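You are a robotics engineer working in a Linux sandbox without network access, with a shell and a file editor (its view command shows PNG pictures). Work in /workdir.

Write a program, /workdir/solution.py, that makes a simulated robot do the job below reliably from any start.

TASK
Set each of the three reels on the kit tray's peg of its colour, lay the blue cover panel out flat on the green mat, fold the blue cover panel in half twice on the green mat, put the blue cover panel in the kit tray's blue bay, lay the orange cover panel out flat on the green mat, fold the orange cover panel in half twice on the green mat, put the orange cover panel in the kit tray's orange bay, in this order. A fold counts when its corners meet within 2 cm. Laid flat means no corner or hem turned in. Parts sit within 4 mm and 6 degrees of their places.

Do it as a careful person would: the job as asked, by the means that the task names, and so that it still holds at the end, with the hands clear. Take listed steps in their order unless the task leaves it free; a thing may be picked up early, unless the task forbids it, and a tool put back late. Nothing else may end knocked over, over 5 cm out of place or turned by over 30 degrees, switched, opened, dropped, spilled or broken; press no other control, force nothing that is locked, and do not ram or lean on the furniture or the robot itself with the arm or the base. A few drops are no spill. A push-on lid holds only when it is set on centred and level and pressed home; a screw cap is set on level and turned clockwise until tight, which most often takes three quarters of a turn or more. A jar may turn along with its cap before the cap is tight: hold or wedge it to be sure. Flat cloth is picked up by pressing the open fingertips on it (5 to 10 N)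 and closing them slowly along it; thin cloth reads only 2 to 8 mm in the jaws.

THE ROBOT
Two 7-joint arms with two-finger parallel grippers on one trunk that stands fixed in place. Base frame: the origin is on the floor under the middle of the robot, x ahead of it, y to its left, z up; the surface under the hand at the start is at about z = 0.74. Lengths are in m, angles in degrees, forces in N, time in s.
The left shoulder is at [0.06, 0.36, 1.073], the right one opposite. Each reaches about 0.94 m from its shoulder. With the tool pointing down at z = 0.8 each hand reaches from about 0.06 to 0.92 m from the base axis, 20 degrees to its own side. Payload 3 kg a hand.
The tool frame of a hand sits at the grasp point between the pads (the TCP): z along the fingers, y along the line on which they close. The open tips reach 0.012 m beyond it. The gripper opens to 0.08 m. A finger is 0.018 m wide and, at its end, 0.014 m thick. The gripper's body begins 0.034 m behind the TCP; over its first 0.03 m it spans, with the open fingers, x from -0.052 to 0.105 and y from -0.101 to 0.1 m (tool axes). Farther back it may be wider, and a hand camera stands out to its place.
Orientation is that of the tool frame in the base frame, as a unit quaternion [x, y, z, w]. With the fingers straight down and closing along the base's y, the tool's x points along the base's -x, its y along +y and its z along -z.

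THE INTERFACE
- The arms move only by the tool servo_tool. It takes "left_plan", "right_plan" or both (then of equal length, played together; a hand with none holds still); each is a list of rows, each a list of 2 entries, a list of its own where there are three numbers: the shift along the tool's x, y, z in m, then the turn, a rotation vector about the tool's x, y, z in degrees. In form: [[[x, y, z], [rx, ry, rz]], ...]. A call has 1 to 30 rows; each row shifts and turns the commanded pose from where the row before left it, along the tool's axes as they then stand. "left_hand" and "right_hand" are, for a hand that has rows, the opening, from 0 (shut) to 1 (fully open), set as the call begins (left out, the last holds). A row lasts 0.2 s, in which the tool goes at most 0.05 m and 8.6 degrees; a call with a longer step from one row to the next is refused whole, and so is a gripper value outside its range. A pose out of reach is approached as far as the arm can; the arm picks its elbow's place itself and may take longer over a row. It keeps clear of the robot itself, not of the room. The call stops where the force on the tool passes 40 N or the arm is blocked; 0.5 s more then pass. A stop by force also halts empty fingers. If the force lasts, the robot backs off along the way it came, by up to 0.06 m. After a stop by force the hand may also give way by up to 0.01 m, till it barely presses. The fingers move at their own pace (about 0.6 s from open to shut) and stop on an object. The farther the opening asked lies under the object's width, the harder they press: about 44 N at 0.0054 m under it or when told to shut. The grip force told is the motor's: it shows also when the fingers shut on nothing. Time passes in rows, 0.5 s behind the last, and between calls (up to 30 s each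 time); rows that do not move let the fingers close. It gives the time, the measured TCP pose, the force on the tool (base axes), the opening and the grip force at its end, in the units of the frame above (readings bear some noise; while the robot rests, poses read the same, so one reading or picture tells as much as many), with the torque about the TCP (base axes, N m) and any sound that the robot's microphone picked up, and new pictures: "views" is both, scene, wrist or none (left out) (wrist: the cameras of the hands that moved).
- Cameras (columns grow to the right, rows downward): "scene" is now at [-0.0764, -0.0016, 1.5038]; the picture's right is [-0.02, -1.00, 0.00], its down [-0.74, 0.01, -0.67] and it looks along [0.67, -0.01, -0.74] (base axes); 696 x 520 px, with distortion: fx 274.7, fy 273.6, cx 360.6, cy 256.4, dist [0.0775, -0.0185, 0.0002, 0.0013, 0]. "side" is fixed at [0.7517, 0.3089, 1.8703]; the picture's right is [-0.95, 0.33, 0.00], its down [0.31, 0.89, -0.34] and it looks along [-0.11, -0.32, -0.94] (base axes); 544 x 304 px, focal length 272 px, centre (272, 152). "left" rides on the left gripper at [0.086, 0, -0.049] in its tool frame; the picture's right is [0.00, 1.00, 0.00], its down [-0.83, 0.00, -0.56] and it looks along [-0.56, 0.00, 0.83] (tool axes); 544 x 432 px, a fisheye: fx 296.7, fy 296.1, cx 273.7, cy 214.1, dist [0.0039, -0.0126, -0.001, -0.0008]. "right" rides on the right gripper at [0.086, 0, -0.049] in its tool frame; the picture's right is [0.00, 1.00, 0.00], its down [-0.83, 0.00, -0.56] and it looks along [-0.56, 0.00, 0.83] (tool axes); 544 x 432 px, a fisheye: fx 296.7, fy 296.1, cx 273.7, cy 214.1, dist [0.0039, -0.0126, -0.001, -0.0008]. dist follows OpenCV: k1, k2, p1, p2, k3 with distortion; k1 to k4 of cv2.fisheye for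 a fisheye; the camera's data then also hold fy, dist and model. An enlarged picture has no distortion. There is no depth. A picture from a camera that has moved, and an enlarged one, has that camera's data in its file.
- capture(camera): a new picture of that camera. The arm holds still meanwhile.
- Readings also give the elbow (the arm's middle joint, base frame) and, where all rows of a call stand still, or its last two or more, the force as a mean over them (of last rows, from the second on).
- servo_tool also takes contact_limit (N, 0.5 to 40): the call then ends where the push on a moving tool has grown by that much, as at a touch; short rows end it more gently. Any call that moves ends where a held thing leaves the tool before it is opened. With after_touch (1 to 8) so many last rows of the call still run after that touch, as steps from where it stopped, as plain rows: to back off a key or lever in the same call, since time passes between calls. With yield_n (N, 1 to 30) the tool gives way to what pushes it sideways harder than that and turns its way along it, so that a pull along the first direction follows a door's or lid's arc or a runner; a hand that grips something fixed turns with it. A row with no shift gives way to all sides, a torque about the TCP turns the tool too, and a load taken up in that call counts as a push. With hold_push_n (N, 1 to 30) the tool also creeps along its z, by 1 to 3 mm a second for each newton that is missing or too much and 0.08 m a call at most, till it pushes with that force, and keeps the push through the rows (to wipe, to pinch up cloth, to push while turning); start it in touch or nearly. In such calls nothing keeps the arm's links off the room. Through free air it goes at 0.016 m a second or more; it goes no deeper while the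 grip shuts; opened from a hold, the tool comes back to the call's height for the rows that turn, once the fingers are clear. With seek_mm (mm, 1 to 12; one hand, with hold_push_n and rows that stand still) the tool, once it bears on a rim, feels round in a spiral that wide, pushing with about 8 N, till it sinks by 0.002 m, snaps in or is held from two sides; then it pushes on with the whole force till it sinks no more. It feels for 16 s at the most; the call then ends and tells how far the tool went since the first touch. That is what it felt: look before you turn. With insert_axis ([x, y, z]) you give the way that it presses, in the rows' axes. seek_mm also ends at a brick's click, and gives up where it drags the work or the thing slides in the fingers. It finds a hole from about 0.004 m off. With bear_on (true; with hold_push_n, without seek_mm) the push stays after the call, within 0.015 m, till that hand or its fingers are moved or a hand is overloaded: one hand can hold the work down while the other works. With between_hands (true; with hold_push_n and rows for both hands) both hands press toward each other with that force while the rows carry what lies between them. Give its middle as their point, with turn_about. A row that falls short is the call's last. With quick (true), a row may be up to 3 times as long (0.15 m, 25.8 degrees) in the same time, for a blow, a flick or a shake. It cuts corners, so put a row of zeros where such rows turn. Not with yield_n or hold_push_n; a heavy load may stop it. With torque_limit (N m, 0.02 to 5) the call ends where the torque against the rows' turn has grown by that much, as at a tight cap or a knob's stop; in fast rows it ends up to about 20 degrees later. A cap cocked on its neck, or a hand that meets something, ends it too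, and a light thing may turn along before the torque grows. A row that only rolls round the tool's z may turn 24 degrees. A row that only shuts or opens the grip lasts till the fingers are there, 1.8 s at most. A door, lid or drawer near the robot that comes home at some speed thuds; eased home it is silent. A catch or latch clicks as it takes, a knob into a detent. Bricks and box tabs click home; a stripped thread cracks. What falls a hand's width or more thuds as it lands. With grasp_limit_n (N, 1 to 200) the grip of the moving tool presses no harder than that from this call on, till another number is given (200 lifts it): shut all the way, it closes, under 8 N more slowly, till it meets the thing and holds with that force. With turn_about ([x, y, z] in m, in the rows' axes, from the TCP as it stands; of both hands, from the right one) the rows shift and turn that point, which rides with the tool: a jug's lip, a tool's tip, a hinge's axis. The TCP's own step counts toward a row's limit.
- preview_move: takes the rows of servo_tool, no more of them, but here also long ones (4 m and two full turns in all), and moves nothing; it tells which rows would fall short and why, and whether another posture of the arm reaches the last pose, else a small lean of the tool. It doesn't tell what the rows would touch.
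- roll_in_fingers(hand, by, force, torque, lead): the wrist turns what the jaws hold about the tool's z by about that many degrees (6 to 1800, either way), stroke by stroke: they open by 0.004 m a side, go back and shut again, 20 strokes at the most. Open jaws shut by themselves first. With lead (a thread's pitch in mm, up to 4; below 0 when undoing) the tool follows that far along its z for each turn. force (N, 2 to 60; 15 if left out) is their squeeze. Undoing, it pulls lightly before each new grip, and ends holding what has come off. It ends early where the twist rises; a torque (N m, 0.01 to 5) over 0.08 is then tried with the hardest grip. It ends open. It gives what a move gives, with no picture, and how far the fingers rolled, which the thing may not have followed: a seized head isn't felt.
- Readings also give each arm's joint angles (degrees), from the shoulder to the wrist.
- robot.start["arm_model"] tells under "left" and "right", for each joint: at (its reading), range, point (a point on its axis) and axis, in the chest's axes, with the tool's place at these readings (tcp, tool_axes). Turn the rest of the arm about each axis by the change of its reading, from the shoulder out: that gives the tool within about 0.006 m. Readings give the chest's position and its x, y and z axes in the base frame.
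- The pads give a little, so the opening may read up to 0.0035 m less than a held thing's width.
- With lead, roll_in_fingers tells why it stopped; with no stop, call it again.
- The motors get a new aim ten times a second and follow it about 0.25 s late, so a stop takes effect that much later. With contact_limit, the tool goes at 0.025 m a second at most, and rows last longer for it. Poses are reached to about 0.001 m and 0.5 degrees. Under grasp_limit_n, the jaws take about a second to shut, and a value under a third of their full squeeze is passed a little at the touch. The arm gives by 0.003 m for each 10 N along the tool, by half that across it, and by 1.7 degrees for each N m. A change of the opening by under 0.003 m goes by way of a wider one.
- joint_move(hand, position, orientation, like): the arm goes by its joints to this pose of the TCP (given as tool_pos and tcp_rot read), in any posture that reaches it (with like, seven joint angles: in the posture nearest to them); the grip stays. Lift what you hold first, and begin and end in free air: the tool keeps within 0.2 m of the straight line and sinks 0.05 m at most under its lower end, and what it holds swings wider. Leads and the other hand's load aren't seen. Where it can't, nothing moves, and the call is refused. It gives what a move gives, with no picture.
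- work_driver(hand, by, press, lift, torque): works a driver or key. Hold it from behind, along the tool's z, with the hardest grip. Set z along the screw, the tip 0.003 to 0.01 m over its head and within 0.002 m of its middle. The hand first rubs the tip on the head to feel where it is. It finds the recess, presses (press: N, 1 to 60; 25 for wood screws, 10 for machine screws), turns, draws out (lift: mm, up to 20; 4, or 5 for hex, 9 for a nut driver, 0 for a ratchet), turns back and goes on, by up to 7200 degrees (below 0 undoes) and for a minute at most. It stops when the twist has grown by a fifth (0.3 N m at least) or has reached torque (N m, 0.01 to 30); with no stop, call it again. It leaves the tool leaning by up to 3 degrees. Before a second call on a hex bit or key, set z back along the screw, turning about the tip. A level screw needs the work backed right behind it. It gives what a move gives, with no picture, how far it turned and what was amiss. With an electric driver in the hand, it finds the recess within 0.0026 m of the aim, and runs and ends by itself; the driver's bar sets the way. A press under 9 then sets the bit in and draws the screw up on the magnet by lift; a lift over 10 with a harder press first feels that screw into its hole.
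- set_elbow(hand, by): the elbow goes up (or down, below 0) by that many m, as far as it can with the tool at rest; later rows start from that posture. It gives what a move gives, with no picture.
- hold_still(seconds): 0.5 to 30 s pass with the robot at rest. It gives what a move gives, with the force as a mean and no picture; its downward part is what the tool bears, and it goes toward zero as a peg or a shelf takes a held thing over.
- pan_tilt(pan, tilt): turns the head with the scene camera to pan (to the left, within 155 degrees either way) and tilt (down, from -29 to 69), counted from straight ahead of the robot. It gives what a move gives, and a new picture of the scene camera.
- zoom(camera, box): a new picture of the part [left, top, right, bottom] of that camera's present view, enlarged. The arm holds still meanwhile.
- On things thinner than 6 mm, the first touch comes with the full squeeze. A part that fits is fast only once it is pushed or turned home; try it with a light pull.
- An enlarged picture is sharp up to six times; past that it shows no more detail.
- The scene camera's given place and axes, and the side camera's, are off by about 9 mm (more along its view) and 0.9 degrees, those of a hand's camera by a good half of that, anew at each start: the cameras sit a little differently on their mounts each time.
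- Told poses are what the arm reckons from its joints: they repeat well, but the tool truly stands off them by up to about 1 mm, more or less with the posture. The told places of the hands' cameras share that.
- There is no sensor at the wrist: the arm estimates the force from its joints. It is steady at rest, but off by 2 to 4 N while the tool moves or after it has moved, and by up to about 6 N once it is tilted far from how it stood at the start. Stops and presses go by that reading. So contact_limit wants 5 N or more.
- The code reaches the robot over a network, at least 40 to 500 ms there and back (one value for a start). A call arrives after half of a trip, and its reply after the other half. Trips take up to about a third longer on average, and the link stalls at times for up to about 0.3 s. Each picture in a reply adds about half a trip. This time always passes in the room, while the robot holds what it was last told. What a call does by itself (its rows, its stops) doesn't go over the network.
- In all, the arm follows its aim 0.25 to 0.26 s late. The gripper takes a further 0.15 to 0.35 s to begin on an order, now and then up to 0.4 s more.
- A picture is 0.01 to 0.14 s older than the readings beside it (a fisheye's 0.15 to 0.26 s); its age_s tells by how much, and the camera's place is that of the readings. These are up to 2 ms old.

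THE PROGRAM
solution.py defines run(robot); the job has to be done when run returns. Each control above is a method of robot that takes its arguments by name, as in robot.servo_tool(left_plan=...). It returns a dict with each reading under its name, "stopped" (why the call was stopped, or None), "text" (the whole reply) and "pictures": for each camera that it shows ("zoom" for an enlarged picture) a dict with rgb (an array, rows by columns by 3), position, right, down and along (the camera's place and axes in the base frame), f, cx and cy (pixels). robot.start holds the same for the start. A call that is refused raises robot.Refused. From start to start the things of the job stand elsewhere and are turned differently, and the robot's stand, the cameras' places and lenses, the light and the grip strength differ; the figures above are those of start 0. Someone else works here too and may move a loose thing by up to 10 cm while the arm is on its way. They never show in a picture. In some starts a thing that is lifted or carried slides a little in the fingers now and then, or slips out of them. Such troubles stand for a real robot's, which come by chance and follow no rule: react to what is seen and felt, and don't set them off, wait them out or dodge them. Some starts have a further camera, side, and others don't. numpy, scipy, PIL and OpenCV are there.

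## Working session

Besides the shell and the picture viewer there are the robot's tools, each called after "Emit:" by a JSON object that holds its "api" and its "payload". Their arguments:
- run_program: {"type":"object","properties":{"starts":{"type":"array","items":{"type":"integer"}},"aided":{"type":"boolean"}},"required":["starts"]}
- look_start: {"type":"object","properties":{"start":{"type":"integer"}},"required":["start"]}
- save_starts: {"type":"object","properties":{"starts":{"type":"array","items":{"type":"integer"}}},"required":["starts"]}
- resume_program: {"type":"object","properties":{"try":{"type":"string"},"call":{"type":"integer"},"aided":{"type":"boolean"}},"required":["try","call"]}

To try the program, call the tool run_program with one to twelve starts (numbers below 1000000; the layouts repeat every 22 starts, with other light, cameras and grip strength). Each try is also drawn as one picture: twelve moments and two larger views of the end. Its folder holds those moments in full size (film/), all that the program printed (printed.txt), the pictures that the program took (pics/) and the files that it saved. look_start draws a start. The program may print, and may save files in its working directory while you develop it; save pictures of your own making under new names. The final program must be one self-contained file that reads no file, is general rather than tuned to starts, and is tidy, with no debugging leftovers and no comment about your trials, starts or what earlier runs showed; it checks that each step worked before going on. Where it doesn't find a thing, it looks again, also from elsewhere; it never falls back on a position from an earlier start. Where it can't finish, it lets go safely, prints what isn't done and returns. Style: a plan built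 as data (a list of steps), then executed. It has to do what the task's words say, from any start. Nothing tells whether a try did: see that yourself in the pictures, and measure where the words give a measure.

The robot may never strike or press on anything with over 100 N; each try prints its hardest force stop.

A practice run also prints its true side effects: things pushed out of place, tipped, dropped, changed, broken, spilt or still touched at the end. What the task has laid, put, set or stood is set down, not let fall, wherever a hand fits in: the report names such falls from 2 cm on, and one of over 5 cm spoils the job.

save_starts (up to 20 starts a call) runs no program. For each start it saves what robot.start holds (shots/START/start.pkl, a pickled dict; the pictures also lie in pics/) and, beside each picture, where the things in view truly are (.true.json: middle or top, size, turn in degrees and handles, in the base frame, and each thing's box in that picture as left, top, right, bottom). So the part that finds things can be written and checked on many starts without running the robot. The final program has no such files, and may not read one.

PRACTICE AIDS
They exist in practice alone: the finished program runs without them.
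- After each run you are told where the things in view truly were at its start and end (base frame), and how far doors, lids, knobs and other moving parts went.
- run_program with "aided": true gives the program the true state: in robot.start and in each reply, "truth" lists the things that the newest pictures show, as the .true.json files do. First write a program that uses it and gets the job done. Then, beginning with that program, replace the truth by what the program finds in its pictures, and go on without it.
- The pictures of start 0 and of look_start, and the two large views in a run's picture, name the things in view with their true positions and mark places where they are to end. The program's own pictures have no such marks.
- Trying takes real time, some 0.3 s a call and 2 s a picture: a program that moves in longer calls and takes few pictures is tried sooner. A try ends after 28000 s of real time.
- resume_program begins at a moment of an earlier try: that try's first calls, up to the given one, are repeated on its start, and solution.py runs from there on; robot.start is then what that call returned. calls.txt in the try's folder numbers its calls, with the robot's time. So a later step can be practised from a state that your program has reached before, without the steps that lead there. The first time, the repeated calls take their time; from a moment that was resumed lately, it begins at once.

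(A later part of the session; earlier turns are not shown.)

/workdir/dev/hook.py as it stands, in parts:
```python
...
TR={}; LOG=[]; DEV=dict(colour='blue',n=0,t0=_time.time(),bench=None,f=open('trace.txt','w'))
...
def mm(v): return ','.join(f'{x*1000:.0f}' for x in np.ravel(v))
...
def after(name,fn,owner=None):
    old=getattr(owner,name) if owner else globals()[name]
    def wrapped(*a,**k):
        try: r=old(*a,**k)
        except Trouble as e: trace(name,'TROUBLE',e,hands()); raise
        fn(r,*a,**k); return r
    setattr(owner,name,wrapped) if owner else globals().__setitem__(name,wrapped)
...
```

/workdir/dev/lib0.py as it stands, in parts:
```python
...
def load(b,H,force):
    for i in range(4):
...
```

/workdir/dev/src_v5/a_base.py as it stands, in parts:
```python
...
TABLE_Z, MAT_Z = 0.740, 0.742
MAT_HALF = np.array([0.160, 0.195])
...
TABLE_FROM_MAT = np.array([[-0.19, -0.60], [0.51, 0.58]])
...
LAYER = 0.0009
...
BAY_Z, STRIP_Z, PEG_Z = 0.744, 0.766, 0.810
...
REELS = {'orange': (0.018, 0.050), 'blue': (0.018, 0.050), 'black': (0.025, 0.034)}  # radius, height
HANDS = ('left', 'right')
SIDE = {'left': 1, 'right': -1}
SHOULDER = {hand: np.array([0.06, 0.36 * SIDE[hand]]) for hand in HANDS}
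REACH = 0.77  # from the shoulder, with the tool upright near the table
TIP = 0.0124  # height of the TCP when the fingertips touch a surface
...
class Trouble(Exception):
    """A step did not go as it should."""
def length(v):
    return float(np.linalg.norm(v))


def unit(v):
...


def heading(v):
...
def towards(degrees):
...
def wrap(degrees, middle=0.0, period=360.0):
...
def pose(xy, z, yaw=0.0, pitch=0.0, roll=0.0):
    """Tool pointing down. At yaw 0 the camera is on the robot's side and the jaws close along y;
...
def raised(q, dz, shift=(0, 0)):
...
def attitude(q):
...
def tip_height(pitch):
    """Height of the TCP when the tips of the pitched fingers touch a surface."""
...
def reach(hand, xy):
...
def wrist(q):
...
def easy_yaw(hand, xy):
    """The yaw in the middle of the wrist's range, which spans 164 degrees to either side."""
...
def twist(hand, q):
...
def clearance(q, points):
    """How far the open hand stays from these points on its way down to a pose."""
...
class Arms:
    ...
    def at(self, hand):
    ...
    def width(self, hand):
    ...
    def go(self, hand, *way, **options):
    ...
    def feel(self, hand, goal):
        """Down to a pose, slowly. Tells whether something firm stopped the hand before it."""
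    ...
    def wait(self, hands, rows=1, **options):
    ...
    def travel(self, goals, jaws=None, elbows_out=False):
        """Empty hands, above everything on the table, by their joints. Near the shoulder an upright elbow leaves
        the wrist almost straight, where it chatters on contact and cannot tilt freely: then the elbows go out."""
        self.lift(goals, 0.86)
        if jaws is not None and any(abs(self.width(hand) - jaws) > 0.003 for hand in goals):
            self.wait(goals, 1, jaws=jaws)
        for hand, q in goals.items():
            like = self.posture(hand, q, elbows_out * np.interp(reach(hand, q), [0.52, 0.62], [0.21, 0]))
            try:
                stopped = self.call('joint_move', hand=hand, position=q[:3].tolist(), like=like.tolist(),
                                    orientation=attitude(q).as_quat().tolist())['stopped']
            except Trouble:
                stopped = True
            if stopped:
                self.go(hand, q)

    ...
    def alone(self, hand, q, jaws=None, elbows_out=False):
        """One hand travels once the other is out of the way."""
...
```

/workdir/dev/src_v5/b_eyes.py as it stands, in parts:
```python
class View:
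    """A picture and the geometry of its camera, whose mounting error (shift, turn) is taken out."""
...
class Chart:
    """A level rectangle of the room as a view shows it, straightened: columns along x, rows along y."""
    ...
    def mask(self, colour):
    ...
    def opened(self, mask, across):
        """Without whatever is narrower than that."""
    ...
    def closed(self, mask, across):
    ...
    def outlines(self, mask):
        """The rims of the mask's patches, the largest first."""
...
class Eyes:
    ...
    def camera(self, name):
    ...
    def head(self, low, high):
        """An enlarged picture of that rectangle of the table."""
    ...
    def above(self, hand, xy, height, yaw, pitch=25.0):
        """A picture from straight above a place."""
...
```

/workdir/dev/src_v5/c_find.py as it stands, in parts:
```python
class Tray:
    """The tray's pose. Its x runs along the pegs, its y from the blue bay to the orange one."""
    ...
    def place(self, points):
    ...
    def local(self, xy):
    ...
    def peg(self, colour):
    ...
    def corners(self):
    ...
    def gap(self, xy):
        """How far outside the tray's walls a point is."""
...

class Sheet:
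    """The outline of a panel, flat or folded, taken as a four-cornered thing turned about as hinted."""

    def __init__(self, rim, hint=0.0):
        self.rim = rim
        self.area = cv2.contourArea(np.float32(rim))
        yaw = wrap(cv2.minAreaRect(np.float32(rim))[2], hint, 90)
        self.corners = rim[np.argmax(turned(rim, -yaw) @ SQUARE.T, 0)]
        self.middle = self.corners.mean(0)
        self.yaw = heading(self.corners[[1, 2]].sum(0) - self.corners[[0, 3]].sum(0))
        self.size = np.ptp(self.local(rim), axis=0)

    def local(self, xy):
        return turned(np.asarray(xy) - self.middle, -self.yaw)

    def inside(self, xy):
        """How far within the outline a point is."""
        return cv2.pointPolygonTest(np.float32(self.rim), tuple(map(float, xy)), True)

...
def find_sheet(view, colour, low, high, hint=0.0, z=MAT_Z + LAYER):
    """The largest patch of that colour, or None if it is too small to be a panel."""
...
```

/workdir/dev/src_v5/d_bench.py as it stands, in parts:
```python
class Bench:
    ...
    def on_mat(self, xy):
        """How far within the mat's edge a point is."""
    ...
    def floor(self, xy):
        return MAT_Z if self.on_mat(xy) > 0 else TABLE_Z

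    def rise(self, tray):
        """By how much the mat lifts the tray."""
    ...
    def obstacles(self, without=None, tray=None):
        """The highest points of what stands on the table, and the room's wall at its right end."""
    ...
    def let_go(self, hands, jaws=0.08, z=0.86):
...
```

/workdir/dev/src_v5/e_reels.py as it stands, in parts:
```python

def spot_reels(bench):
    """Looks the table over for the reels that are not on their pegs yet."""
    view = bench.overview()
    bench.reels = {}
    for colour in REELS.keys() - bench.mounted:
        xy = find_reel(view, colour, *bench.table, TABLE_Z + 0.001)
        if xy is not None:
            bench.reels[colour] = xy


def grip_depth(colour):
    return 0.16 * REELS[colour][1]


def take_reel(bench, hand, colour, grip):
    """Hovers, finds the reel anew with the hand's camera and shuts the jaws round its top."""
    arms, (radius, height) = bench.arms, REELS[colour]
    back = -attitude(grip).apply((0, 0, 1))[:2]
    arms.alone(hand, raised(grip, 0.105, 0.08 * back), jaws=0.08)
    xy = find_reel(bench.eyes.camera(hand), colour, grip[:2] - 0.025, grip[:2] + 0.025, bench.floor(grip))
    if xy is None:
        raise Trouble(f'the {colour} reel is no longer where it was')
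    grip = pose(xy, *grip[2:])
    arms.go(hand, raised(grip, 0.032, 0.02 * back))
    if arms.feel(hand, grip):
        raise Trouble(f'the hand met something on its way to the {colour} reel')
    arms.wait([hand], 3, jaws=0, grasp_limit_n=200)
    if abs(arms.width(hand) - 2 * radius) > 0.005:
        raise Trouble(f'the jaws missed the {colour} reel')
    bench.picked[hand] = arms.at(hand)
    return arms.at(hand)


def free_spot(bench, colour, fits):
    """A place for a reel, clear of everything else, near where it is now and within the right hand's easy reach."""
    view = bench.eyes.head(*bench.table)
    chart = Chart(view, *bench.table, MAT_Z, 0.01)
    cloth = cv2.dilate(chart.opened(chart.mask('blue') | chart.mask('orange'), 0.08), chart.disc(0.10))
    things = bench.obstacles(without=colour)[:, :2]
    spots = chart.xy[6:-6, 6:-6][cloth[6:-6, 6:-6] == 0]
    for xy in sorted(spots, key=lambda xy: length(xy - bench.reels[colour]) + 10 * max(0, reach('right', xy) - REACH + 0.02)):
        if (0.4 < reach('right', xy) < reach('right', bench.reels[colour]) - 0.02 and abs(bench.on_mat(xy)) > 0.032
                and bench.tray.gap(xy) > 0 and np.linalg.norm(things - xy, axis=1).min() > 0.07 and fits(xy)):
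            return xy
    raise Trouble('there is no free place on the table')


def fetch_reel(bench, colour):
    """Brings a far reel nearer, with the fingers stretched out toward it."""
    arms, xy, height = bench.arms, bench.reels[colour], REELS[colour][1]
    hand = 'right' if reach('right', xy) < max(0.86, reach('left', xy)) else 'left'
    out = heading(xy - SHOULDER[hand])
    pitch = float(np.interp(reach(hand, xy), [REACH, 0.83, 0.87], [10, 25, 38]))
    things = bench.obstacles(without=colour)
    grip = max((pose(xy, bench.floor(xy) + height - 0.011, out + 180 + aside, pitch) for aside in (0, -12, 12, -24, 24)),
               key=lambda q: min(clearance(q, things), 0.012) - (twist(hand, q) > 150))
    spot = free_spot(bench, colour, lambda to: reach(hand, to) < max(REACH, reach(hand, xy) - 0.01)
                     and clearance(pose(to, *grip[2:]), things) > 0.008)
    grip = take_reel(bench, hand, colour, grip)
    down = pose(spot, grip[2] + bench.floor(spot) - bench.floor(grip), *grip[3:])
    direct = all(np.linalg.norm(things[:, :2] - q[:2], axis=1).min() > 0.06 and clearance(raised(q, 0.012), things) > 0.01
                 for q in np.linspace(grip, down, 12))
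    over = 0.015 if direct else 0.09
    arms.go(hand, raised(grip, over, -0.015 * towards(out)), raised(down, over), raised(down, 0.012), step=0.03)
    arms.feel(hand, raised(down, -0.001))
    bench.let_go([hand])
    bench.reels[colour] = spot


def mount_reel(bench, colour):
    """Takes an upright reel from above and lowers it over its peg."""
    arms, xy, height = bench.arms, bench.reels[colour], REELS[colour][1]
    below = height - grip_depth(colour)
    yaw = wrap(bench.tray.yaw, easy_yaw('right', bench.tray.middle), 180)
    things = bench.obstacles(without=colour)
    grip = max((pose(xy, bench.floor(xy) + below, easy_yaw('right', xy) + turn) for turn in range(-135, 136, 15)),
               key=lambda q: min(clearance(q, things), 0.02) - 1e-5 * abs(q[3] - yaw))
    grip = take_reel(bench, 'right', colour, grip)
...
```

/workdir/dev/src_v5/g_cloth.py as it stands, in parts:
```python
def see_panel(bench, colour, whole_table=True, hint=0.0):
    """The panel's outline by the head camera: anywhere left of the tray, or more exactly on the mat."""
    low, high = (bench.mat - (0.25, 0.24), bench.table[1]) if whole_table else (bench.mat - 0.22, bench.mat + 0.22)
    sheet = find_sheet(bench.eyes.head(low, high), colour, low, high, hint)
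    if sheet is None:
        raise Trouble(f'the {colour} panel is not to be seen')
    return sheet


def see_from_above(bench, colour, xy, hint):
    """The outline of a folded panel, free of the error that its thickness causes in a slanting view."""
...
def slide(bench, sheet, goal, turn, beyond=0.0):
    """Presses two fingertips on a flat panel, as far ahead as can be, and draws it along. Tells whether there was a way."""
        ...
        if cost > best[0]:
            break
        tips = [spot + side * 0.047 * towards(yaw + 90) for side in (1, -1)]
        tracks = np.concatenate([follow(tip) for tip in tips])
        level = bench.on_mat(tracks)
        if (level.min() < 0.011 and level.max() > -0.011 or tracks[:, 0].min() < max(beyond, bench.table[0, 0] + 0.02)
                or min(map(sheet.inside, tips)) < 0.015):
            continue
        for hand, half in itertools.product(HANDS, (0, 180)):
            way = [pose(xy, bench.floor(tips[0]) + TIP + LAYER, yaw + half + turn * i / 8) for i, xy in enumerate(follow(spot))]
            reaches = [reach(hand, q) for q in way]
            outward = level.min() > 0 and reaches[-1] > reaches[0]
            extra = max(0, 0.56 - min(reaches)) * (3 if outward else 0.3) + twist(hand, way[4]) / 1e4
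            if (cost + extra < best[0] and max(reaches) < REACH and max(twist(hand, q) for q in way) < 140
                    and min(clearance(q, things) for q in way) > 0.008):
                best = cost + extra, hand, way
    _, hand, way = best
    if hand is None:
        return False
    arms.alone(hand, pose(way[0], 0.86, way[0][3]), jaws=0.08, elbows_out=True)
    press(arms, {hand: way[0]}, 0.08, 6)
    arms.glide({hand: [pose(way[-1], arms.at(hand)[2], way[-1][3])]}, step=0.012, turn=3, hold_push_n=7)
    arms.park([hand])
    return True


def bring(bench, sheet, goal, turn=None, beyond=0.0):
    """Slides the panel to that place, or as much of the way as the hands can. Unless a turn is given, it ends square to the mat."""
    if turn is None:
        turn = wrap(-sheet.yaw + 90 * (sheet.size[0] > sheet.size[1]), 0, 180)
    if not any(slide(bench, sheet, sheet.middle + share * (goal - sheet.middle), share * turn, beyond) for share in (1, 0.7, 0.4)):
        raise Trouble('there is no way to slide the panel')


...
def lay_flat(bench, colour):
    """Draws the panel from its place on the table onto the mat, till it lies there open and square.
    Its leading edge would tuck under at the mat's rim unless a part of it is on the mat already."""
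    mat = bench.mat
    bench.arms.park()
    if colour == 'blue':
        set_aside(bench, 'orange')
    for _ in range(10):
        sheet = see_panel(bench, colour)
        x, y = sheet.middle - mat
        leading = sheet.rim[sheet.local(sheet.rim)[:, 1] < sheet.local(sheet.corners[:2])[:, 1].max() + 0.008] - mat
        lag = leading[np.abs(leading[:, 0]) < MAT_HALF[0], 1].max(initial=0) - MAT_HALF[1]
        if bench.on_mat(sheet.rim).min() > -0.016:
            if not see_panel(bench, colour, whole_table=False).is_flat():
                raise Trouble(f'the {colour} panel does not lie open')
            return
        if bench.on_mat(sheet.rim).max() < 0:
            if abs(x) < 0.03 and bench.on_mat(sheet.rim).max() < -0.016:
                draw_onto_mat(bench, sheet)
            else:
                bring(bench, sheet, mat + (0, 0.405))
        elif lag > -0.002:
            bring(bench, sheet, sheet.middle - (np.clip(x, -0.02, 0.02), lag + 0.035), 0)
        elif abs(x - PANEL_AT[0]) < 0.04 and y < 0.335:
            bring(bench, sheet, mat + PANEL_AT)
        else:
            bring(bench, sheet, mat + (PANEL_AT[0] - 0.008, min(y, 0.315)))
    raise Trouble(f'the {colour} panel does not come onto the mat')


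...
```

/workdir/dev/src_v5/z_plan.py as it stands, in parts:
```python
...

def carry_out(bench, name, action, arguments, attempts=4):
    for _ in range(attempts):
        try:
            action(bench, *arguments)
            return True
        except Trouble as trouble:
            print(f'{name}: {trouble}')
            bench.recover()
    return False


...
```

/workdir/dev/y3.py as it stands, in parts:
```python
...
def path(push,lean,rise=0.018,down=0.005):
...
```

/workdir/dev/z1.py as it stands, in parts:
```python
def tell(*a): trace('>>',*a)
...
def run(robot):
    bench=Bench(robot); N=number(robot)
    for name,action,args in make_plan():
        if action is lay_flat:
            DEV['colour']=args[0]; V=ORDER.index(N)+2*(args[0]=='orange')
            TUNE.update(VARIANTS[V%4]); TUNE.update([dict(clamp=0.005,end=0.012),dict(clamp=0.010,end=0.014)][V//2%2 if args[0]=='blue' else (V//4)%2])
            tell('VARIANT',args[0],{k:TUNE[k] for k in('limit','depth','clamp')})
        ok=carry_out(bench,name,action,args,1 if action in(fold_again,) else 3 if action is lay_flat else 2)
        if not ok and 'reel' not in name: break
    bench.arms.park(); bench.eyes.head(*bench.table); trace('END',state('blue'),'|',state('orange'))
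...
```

View /workdir/dev/s.png

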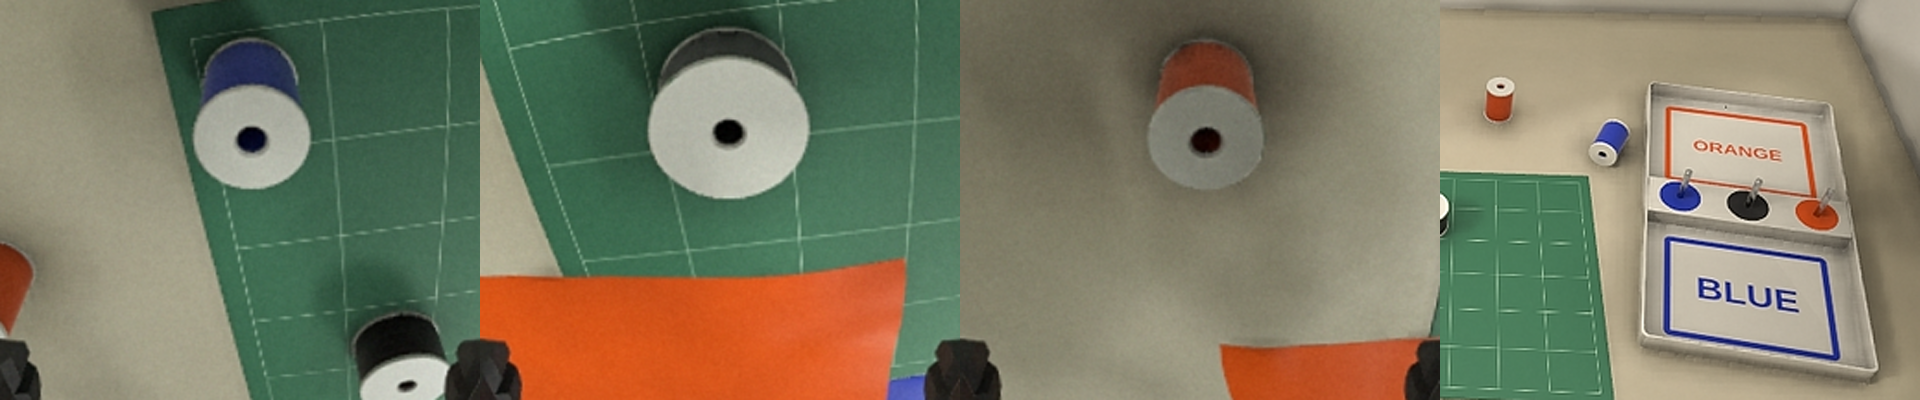

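```bash
cd /workdir
python3 - <<'EOF'
def sub(f,a,b):
    s=open(f).read(); assert s.count(a)==1,(f,a,s.count(a)); open(f,'w').write(s.replace(a,b))
A='src/a_base.py'; C='src/c_find.py'; D='src/d_bench.py'; E='src/e_reels.py'; G='src/g_cloth.py'; Z='src/z_plan.py'
sub(A,"        for hand, q in goals.items():\n            like =","        for hand, q in sorted(goals.items(), key=lambda goal: length(self.at(goal[0])[:3] - goal[1][:3])):\n            like =")
sub(C,"""class Sheet:
    \"\"\"The outline of a panel, flat or folded, taken as a four-cornered thing turned about as hinted.\"\"\"
""",'''def find_lying(view, colour, low, high, tray):
    """The middle and the axis of a reel on its side, by its thread, or None. Exact only when seen from above."""
    radius, height = REELS[colour]
    chart = Chart(view, low, high, MAT_Z + radius, 0.001)
    for rim in chart.outlines(chart.opened(chart.closed(chart.mask(colour), 0.003), 0.012)):
        xy, size, yaw = cv2.minAreaRect(np.float32(rim))
        if 0.016 < min(size) and max(size) < 0.085 and length(xy - tray.peg(colour)) > 0.03:
            return np.array(xy), yaw + 90 * ((size[0] > size[1]) != (height > 2 * radius))
    return None


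class Sheet:
    """The outline of a panel, flat or folded, taken as a four-cornered thing turned about as hinted."""
''')
sub(C,"""        self.size = np.ptp(self.local(rim), axis=0)

""","""        self.size = np.ptp(self.local(rim), axis=0)

    def by_three_corners(self):
        \"\"\"Does without the near left corner, which the robot's shoulder may hide from the head camera.\"\"\"
        self.middle, self.yaw = self.corners[[0, 2]].mean(0), heading(self.corners[1] - self.corners[0])
        return self

""")
sub(D,"""        return MAT_Z if self.on_mat(xy) > 0 else TABLE_Z
""","""        if self.tray.gap(xy[:2]) < 0:
            return BAY_Z + self.rise(self.tray)
        return MAT_Z if self.on_mat(xy) > 0 else TABLE_Z
""")
s=open(E).read()
s=s.replace('''            bench.reels[colour] = xy


def grip_depth''','''            bench.reels[colour] = xy
    return view


def grip_depth''')
s=s.replace('''    grip = pose(xy, *grip[2:])
    arms.go(hand, raised(grip, 0.032, 0.02 * back))
    if arms.feel(hand, grip):
        raise Trouble(f'the hand met something on its way to the {colour} reel')
    arms.wait([hand], 3, jaws=0, grasp_limit_n=200)
    if abs(arms.width(hand) - 2 * radius) > 0.005:
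        raise Trouble(f'the jaws missed the {colour} reel')
    bench.picked[hand] = arms.at(hand)
    return arms.at(hand)
''','''    grip = pose(xy, *grip[2:])
    arms.go(hand, raised(grip, 0.032, 0.02 * back))
    return grasp_reel(bench, hand, colour, grip)
''')
s=s.replace('''def take_reel(bench, hand, colour, grip):
    """Hovers, finds the reel anew with the hand's camera and shuts the jaws round its top."""
    arms, (radius, height) = bench.arms, REELS[colour]
    back = -attitude(grip).apply((0, 0, 1))[:2]
''','''def grasp_reel(bench, hand, colour, grip):
    arms = bench.arms
    if arms.feel(hand, grip):
        raise Trouble(f'the hand met something on its way to the {colour} reel')
    arms.wait([hand], 3, jaws=0, grasp_limit_n=200)
    if abs(arms.width(hand) - 2 * REELS[colour][0]) > 0.005:
        raise Trouble(f'the jaws missed the {colour} reel')
    bench.picked[hand] = arms.at(hand)
    return arms.at(hand)


def take_reel(bench, hand, colour, grip):
    """Hovers, finds the reel anew with the hand's camera and shuts the jaws round its top."""
    arms, back = bench.arms, -attitude(grip).apply((0, 0, 1))[:2]
''')
s=s.replace('''def free_spot(bench, colour, fits):
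    """A place for a reel, clear of everything else, near where it is now and within the right hand's easy reach."""
    view = bench.eyes.head(*bench.table)
''','''def free_spot(bench, view, colour, now, fits):
    """A place for a reel, clear of everything else, near where it is now and within the right hand's easy reach."""
''')
s=s.replace('''key=lambda xy: length(xy - bench.reels[colour]) + 10''','''key=lambda xy: length(xy - now) + 10''')
s=s.replace('''        if (0.4 < reach('right', xy) < reach('right', bench.reels[colour]) - 0.02 and abs(bench.on_mat(xy)) > 0.032
                and bench.tray.gap(xy) > 0 and''','''        if (reach('right', xy) > 0.4 and abs(bench.on_mat(xy)) > 0.032 and bench.tray.gap(xy) > 0
                and''')
s=s.replace('''[REACH, 0.83, 0.87], [10, 25, 38]''','''[REACH, 0.83, 0.87, 0.90], [10, 25, 38, 50]''')
s=s.replace('''    spot = free_spot(bench, colour, lambda to: reach(hand, to) < max(REACH, reach(hand, xy) - 0.01)
                     and clearance(pose(to, *grip[2:]), things) > 0.008)
''','''    spot = free_spot(bench, view, colour, xy, lambda to: reach(hand, to) < max(REACH, reach(hand, xy) - 0.01)
                     and reach('right', to) < reach('right', xy) - 0.02 and clearance(pose(to, *grip[2:]), things) > 0.008)
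''').replace("def fetch_reel(bench, colour):","def fetch_reel(bench, view, colour):")
s=s.replace('''def mount_reel(bench, colour):''','''def stand_reel(bench, view, colour, xy):
    """Takes a reel that lies on its side, tips it up by tilting the hand, and stands it on a free place."""
    arms, (radius, height), things = bench.arms, REELS[colour], bench.obstacles()
    hand = 'right' if reach('right', xy) < max(REACH, reach('left', xy)) else 'left'
    over = SHOULDER[hand] + unit(xy - SHOULDER[hand]) * min(reach(hand, xy), REACH)
    seen = find_lying(bench.eyes.above(hand, over, 0.21, easy_yaw(hand, xy) + 135 * (reach(hand, xy) > 0.6) * -SIDE[hand]),
                      colour, xy - 0.08, xy + 0.08, bench.tray)
    if seen is None:
        raise Trouble(f'the {colour} reel is no longer where it lay')
    xy, axis = seen
    grip = max((pose(xy - 0.008 * towards(yaw), bench.floor(xy) + radius + up, yaw, pitch)
                for yaw in (axis, axis + 180) for pitch in (-20, -10) for up in (0.002, 0.008)),
               key=lambda q: min(clearance(q, things), 0.004) - 1e-4 * q[4] - 0.1 * q[2] - (twist(hand, q) > 155)
               - max(0, reach(hand, wrist(q)) - REACH))
    upright = lambda to: pose(to, bench.floor(to) + height / 2 + 0.009, heading(to - SHOULDER[hand]) + 180, 54)
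    down = upright(free_spot(bench, view, colour, xy, lambda to: 0.55 < reach(hand, to) < 0.8 and clearance(upright(to), things) > 0.015))
    arms.go(hand, pose(grip, 0.88, *grip[3:]), raised(grip, 0.045))
    grip = grasp_reel(bench, hand, colour, grip)
    arms.go(hand, pose(grip, 0.88, *grip[3:]), pose(down, 0.88, down[3]), pose(down, 0.88, *down[3:]), raised(down, 0.02), step=0.03)
    arms.feel(hand, down)
    bench.let_go([hand], z=0.9)


def mount_reel(bench, colour):''')
s=s.replace('''    spot_reels(bench)
    if not bench.reels:''','''    view = spot_reels(bench)
    for colour in sorted(REELS.keys() - bench.mounted - bench.reels.keys()):
        lying = find_lying(view, colour, *bench.table, bench.tray)
        if lying:
            stand_reel(bench, view, colour, lying[0])
            view = spot_reels(bench)
    if not bench.reels:''').replace("        fetch_reel(bench, colour)","        fetch_reel(bench, view, colour)")
open(E,'w').write(s)
sub(G,"""        raise Trouble(f'the {colour} panel is not to be seen')
    return sheet


def see_from_above""","""        raise Trouble(f'the {colour} panel is not to be seen')
    return sheet.by_three_corners() if whole_table else sheet


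def see_from_above""")
sub(G,"""        for hand, half in itertools.product(HANDS, (0, 180)):
            way = [pose(xy, bench.floor(tips[0]) + TIP + LAYER, yaw + half + turn * i / 8) for i, xy in enumerate(follow(spot))]
            reaches = [reach(hand, q) for q in way]
            outward = level.min() > 0 and reaches[-1] > reaches[0]
            extra = max(0, 0.56 - min(reaches)) * (3 if outward else 0.3) + twist(hand, way[4]) / 1e4
""","""        for hand, half, pitch in itertools.product(HANDS, (0, 180), (0, 20)):
            z = bench.floor(tips[0]) + tip_height(pitch) + LAYER
            way = [pose(xy, z, yaw + half + turn * i / 8, pitch) for i, xy in enumerate(follow(spot))]
            reaches = [reach(hand, wrist(q)) for q in way[::4]]
            outward = level.min() > 0 and reaches[-1] > reaches[0]
            extra = max(0, 0.56 - min(reaches)) * (3 if outward else 0.3) + twist(hand, way[4]) / 1e4 + pitch / 500
""")
sub(G,"arms.alone(hand, pose(way[0], 0.86, way[0][3]), jaws=0.08","arms.alone(hand, raised(way[0], 0.105), jaws=0.08")
sub(G,"pose(way[-1], arms.at(hand)[2], way[-1][3])]}, step=0.012","pose(way[-1], arms.at(hand)[2], *way[-1][3:])]}, step=0.012")
sub(G,"""        turn = wrap(-sheet.yaw + 90 * (sheet.size[0] > sheet.size[1]), 0, 180)
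""","""        across, along = np.linalg.norm(np.diff(sheet.corners[:3], axis=0), axis=1)
        turn = wrap(-sheet.yaw + 90 * (across > along + 0.03), 0, 180)
""")
sub(G,"""        leading = sheet.rim[sheet.local(sheet.rim)[:, 1] < sheet.local(sheet.corners[:2])[:, 1].max() + 0.008] - mat
        lag = leading[np.abs(leading[:, 0]) < MAT_HALF[0], 1].max(initial=0) - MAT_HALF[1]
""","")
sub(G,"""        if bench.on_mat(sheet.rim).max() < 0:
""","""        if bench.on_mat(sheet.rim).max() < 0.004 or (sheet.corners[1] - mat)[1] > MAT_HALF[1] - 0.001:
""")
sub(G,"""        elif lag > -0.002:
            bring(bench, sheet, sheet.middle - (np.clip(x, -0.02, 0.02), lag + 0.035), 0)
""","")
sub(G,"Its leading edge would tuck under at the mat's rim unless a part of it is on the mat already.","Its leading edge would tuck under at the mat's rim, so it is lifted over unless it lies on the mat already.")
sub(Z,"attempts=4","attempts=6")
EOF
cat >> dev/z1.py <<'EOF'
def reel(c): t=TR.get({'black':'elastic reel'}.get(c,c+' thread reel')); return mm(np.array(t['centre'])-[*DEV['bench'].mat,.74]) if t else ''
_mount=mount_reel
def mount_reel(bench,colour):
    if DEV.get('topple')==colour:
        DEV['topple']=None; a=bench.arms; xy=bench.reels[colour]; things=bench.obstacles(without=colour); r,h=REELS[colour]
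        g=max((pose(xy,bench.floor(xy)+h-0.006,heading(xy-SHOULDER['right'])+180+s,50) for s in (0,-20,-40,-60,-80)),key=lambda q:min(clearance(q,things),.02))
        g=take_reel(bench,'right',colour,g); d=pose(g,bench.floor(xy)+r+0.012,g[3]-DEV['N']*7%60,-25)
        a.go('right',raised(g,.09),raised(d,.09),d); bench.let_go(['right']); bench.picked.clear(); raise Trouble('toppled')
    _mount(bench,colour)
_grasp=grasp_reel
def grasp_reel(bench,hand,colour,grip):
    if grip[4]<0: tell('lying at',reel(colour),'grip',mm(grip[:3]-[*bench.mat,.74]),grip[3:].round())
    return _grasp(bench,hand,colour,grip)
after('stand_reel',lambda r,b,v,c,xy: (b.eyes.camera('right'),tell('stood',c,reel(c))))
EOF
sed -i "s/    bench=Bench(robot); N=number(robot)/    bench=Bench(robot); N=DEV['N']=number(robot); DEV['topple']={0:'black',1:'blue',2:'orange',6:'black',12:'blue',21:'black'}.get(N)/; s/3 if action is lay_flat else 2)/2 if action is lay_flat else 4 if action is set_reel else 2)/" dev/z1.py
dev/build.sh dev/hook.py dev/num.py dev/z1.py
cat > dev/t14.py <<'EOF'
import sys,pickle,glob,time; sys.path.insert(0,'dev')
exec(open('dev/sol.py').read())
for n in (16,13,2,6,10,19):
    for e in pickle.load(open(f'runs/074_start{n}/log.pkl','rb')):
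        if e['tag'][0] not in('overview','see_panel'): continue
        p=dict(e['pic'],rgb=cv2.imread(f"runs/074_start{n}/{e['file']}")[...,::-1].copy()); v=View(p,e['errors']['scene']); m=e['mat']; T={t['name']:t for t in e['truth']}
        if e['tag'][0]=='overview':
            c=np.array(T['kit tray']['centre'][:2]); o=np.array(T["kit tray's orange bay"]['top'][:2]); tray=Tray(c,heading(o-c)-90)
            if n in (16,13): print(n,e['n'],[(c,np.round(r[0],3),round(r[1])) for c in REELS for r in [find_lying(v,c,*(m+TABLE_FROM_MAT),tray)] if r], T['blue thread reel']['centre'])
        elif np.array(T['blue cover panel']['own_corners'])[2,1]-m[1]>0.14 and e['n']<115:
            s=find_sheet(v,'blue',m-(.25,.24),(m+TABLE_FROM_MAT)[1]).by_three_corners(); C=np.array(T['blue cover panel']['own_corners'])[:,:2]
            print(n,e['n'],'yaw',round(s.yaw,1),round(heading(C[2]-C[1]),1),np.round((s.corners[:3]-C[1:])*1000).tolist())
EOF
python3 dev/t14.py
```

```text
1420 solution.py
16 13 [('orange', array([ 0.8, -0.1]), 174), ('blue', array([ 0.6, -0.1]), 167), ('black', array([0.5, 0. ]), 6)] [0.618, -0.146, 0.767]
16 22 [('orange', array([ 0.8, -0.1]), 174), ('blue', array([ 0.7, -0.2]), 155), ('black', array([0.5, 0. ]), 6)] [0.694, -0.207, 0.758]
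16 38 [('orange', array([ 0.8, -0.1]), 174), ('blue', array([ 0.7, -0.2]), 155)] [0.694, -0.207, 0.758]
16 53 [('blue', array([ 0.7, -0.2]), 155)] [0.694, -0.207, 0.758]
16 54 [('blue', array([ 0.7, -0.2]), 155)] [0.694, -0.207, 0.758]
16 55 [('blue', array([ 0.7, -0.2]), 155)] [0.694, -0.207, 0.758]
16 56 yaw 1.1 1.2 [[-3.0, 1.0], [-75.0, -1.0], [-2.0, 2.0]]
16 64 yaw 1.8 1.2 [[-3.0, 1.0], [-2.0, 4.0], [-2.0, 2.0]]
16 65 yaw 1.8 1.2 [[-3.0, 1.0], [-2.0, 4.0], [-2.0, 2.0]]
16 74 yaw 6.4 9.6 [[1.0, 5.0], [26.0, -7.0], [-2.0, 2.0]]
16 83 yaw 9.8 14.8 [[1.0, -5.0], [41.0, -20.0], [-1.0, 2.0]]
13 13 [('orange', array([0.7, 0.1]), 3), ('blue', array([ 0.6, -0.1]), 171), ('black', array([ 0.5, -0.1]), 174)] [0.58, -0.104, 0.767]
13 22 [('orange', array([0.7, 0.1]), 3), ('blue', array([ 0.6, -0.1]), 171), ('black', array([ 0.5, -0. ]), 174)] [0.58, -0.104, 0.767]
13 40 [('orange', array([0.7, 0.1]), 3), ('blue', array([ 0.6, -0.1]), 169)] [0.58, -0.104, 0.767]
13 55 [('orange', array([0.7, 0.1]), 3)] [0.527, -0.282, 0.791]
13 80 [] [0.527, -0.282, 0.791]
13 81 yaw -0.4 -2.2 [[-19.0, -4.0], [0.0, 4.0], [-1.0, 1.0]]
13 90 yaw -0.4 -2.2 [[-19.0, -4.0], [0.0, 4.0], [-1.0, 1.0]]
13 91 yaw -0.4 -2.2 [[-19.0, -4.0], [0.0, 4.0], [-1.0, 2.0]]
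13 99 yaw -2.2 -2.5 [[-6.0, 2.0], [0.0, 3.0], [-1.0, 1.0]]
13 107 yaw -0.8 -1.0 [[0.0, 3.0], [1.0, 4.0], [-1.0, 2.0]]
2 86 yaw 5.9 5.3 [[-4.0, -1.0], [-21.0, 0.0], [-1.0, -1.0]]
2 95 yaw 5.8 5.3 [[-4.0, -1.0], [1.0, 2.0], [-1.0, -1.0]]
2 96 yaw 5.8 5.3 [[-4.0, -1.0], [1.0, 2.0], [-1.0, -1.0]]
2 113 yaw -33.2 65.2 [[-253.0, 165.0], [-119.0, -255.0], [270.0, -69.0]]
6 63 yaw 8.5 8.2 [[-3.0, 2.0], [-59.0, -5.0], [-3.0, 3.0]]
6 71 yaw 8.8 8.2 [[-3.0, 2.0], [-3.0, 5.0], [-3.0, 3.0]]
6 72 yaw 8.8 8.2 [[-3.0, 2.0], [-3.0, 5.0], [-3.0, 3.0]]
6 80 yaw -0.2 1.0 [[2.0, 4.0], [12.0, -2.0], [-3.0, 2.0]]
10 104 yaw 2.1 1.9 [[-16.0, 0.0], [-16.0, 1.0], [-2.0, 2.0]]
10 113 yaw 2.0 1.9 [[-16.0, 0.0], [0.0, 1.0], [-3.0, 2.0]]
19 93 yaw 4.8 5.3 [[-4.0, 2.0], [-32.0, -3.0], [-45.0, -11.0]]
19 101 yaw 5.4 5.3 [[-3.0, 1.0], [1.0, 2.0], [-3.0, 0.0]]
19 102 yaw 5.2 5.3 [[-4.0, 2.0], [1.0, 2.0], [-3.0, 0.0]]
```

```bash
cd /workdir && sed -i 's/\[1\] > MAT_HALF\[1\] - 0.001:/[1] > MAT_HALF[1] + 0.0025:/' src/g_cloth.py && sed -i "s/^ORDER=.*/ORDER=[0,1,2,4,9,6,10,12,13,16,19,21]/" dev/z1.py && dev/build.sh dev/hook.py dev/num.py dev/z1.py && python3 dev/mock.py 4 | head -4
```

```text
1420 solution.py
4 mat [49.   1.5] tray [ 12. -40.] 113 [clear 1 [  8 -36] -90] [near 0 [  8 -36] -90] l0.46-0.76/17 r0.35-0.53/54
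    [clear 1 [  8 -36] 90] [near 0 [  8 -36] 90] l0.46-0.76/17 r0.35-0.53/54
    [back 1 [ 12 -40] 113] 2.8s
```

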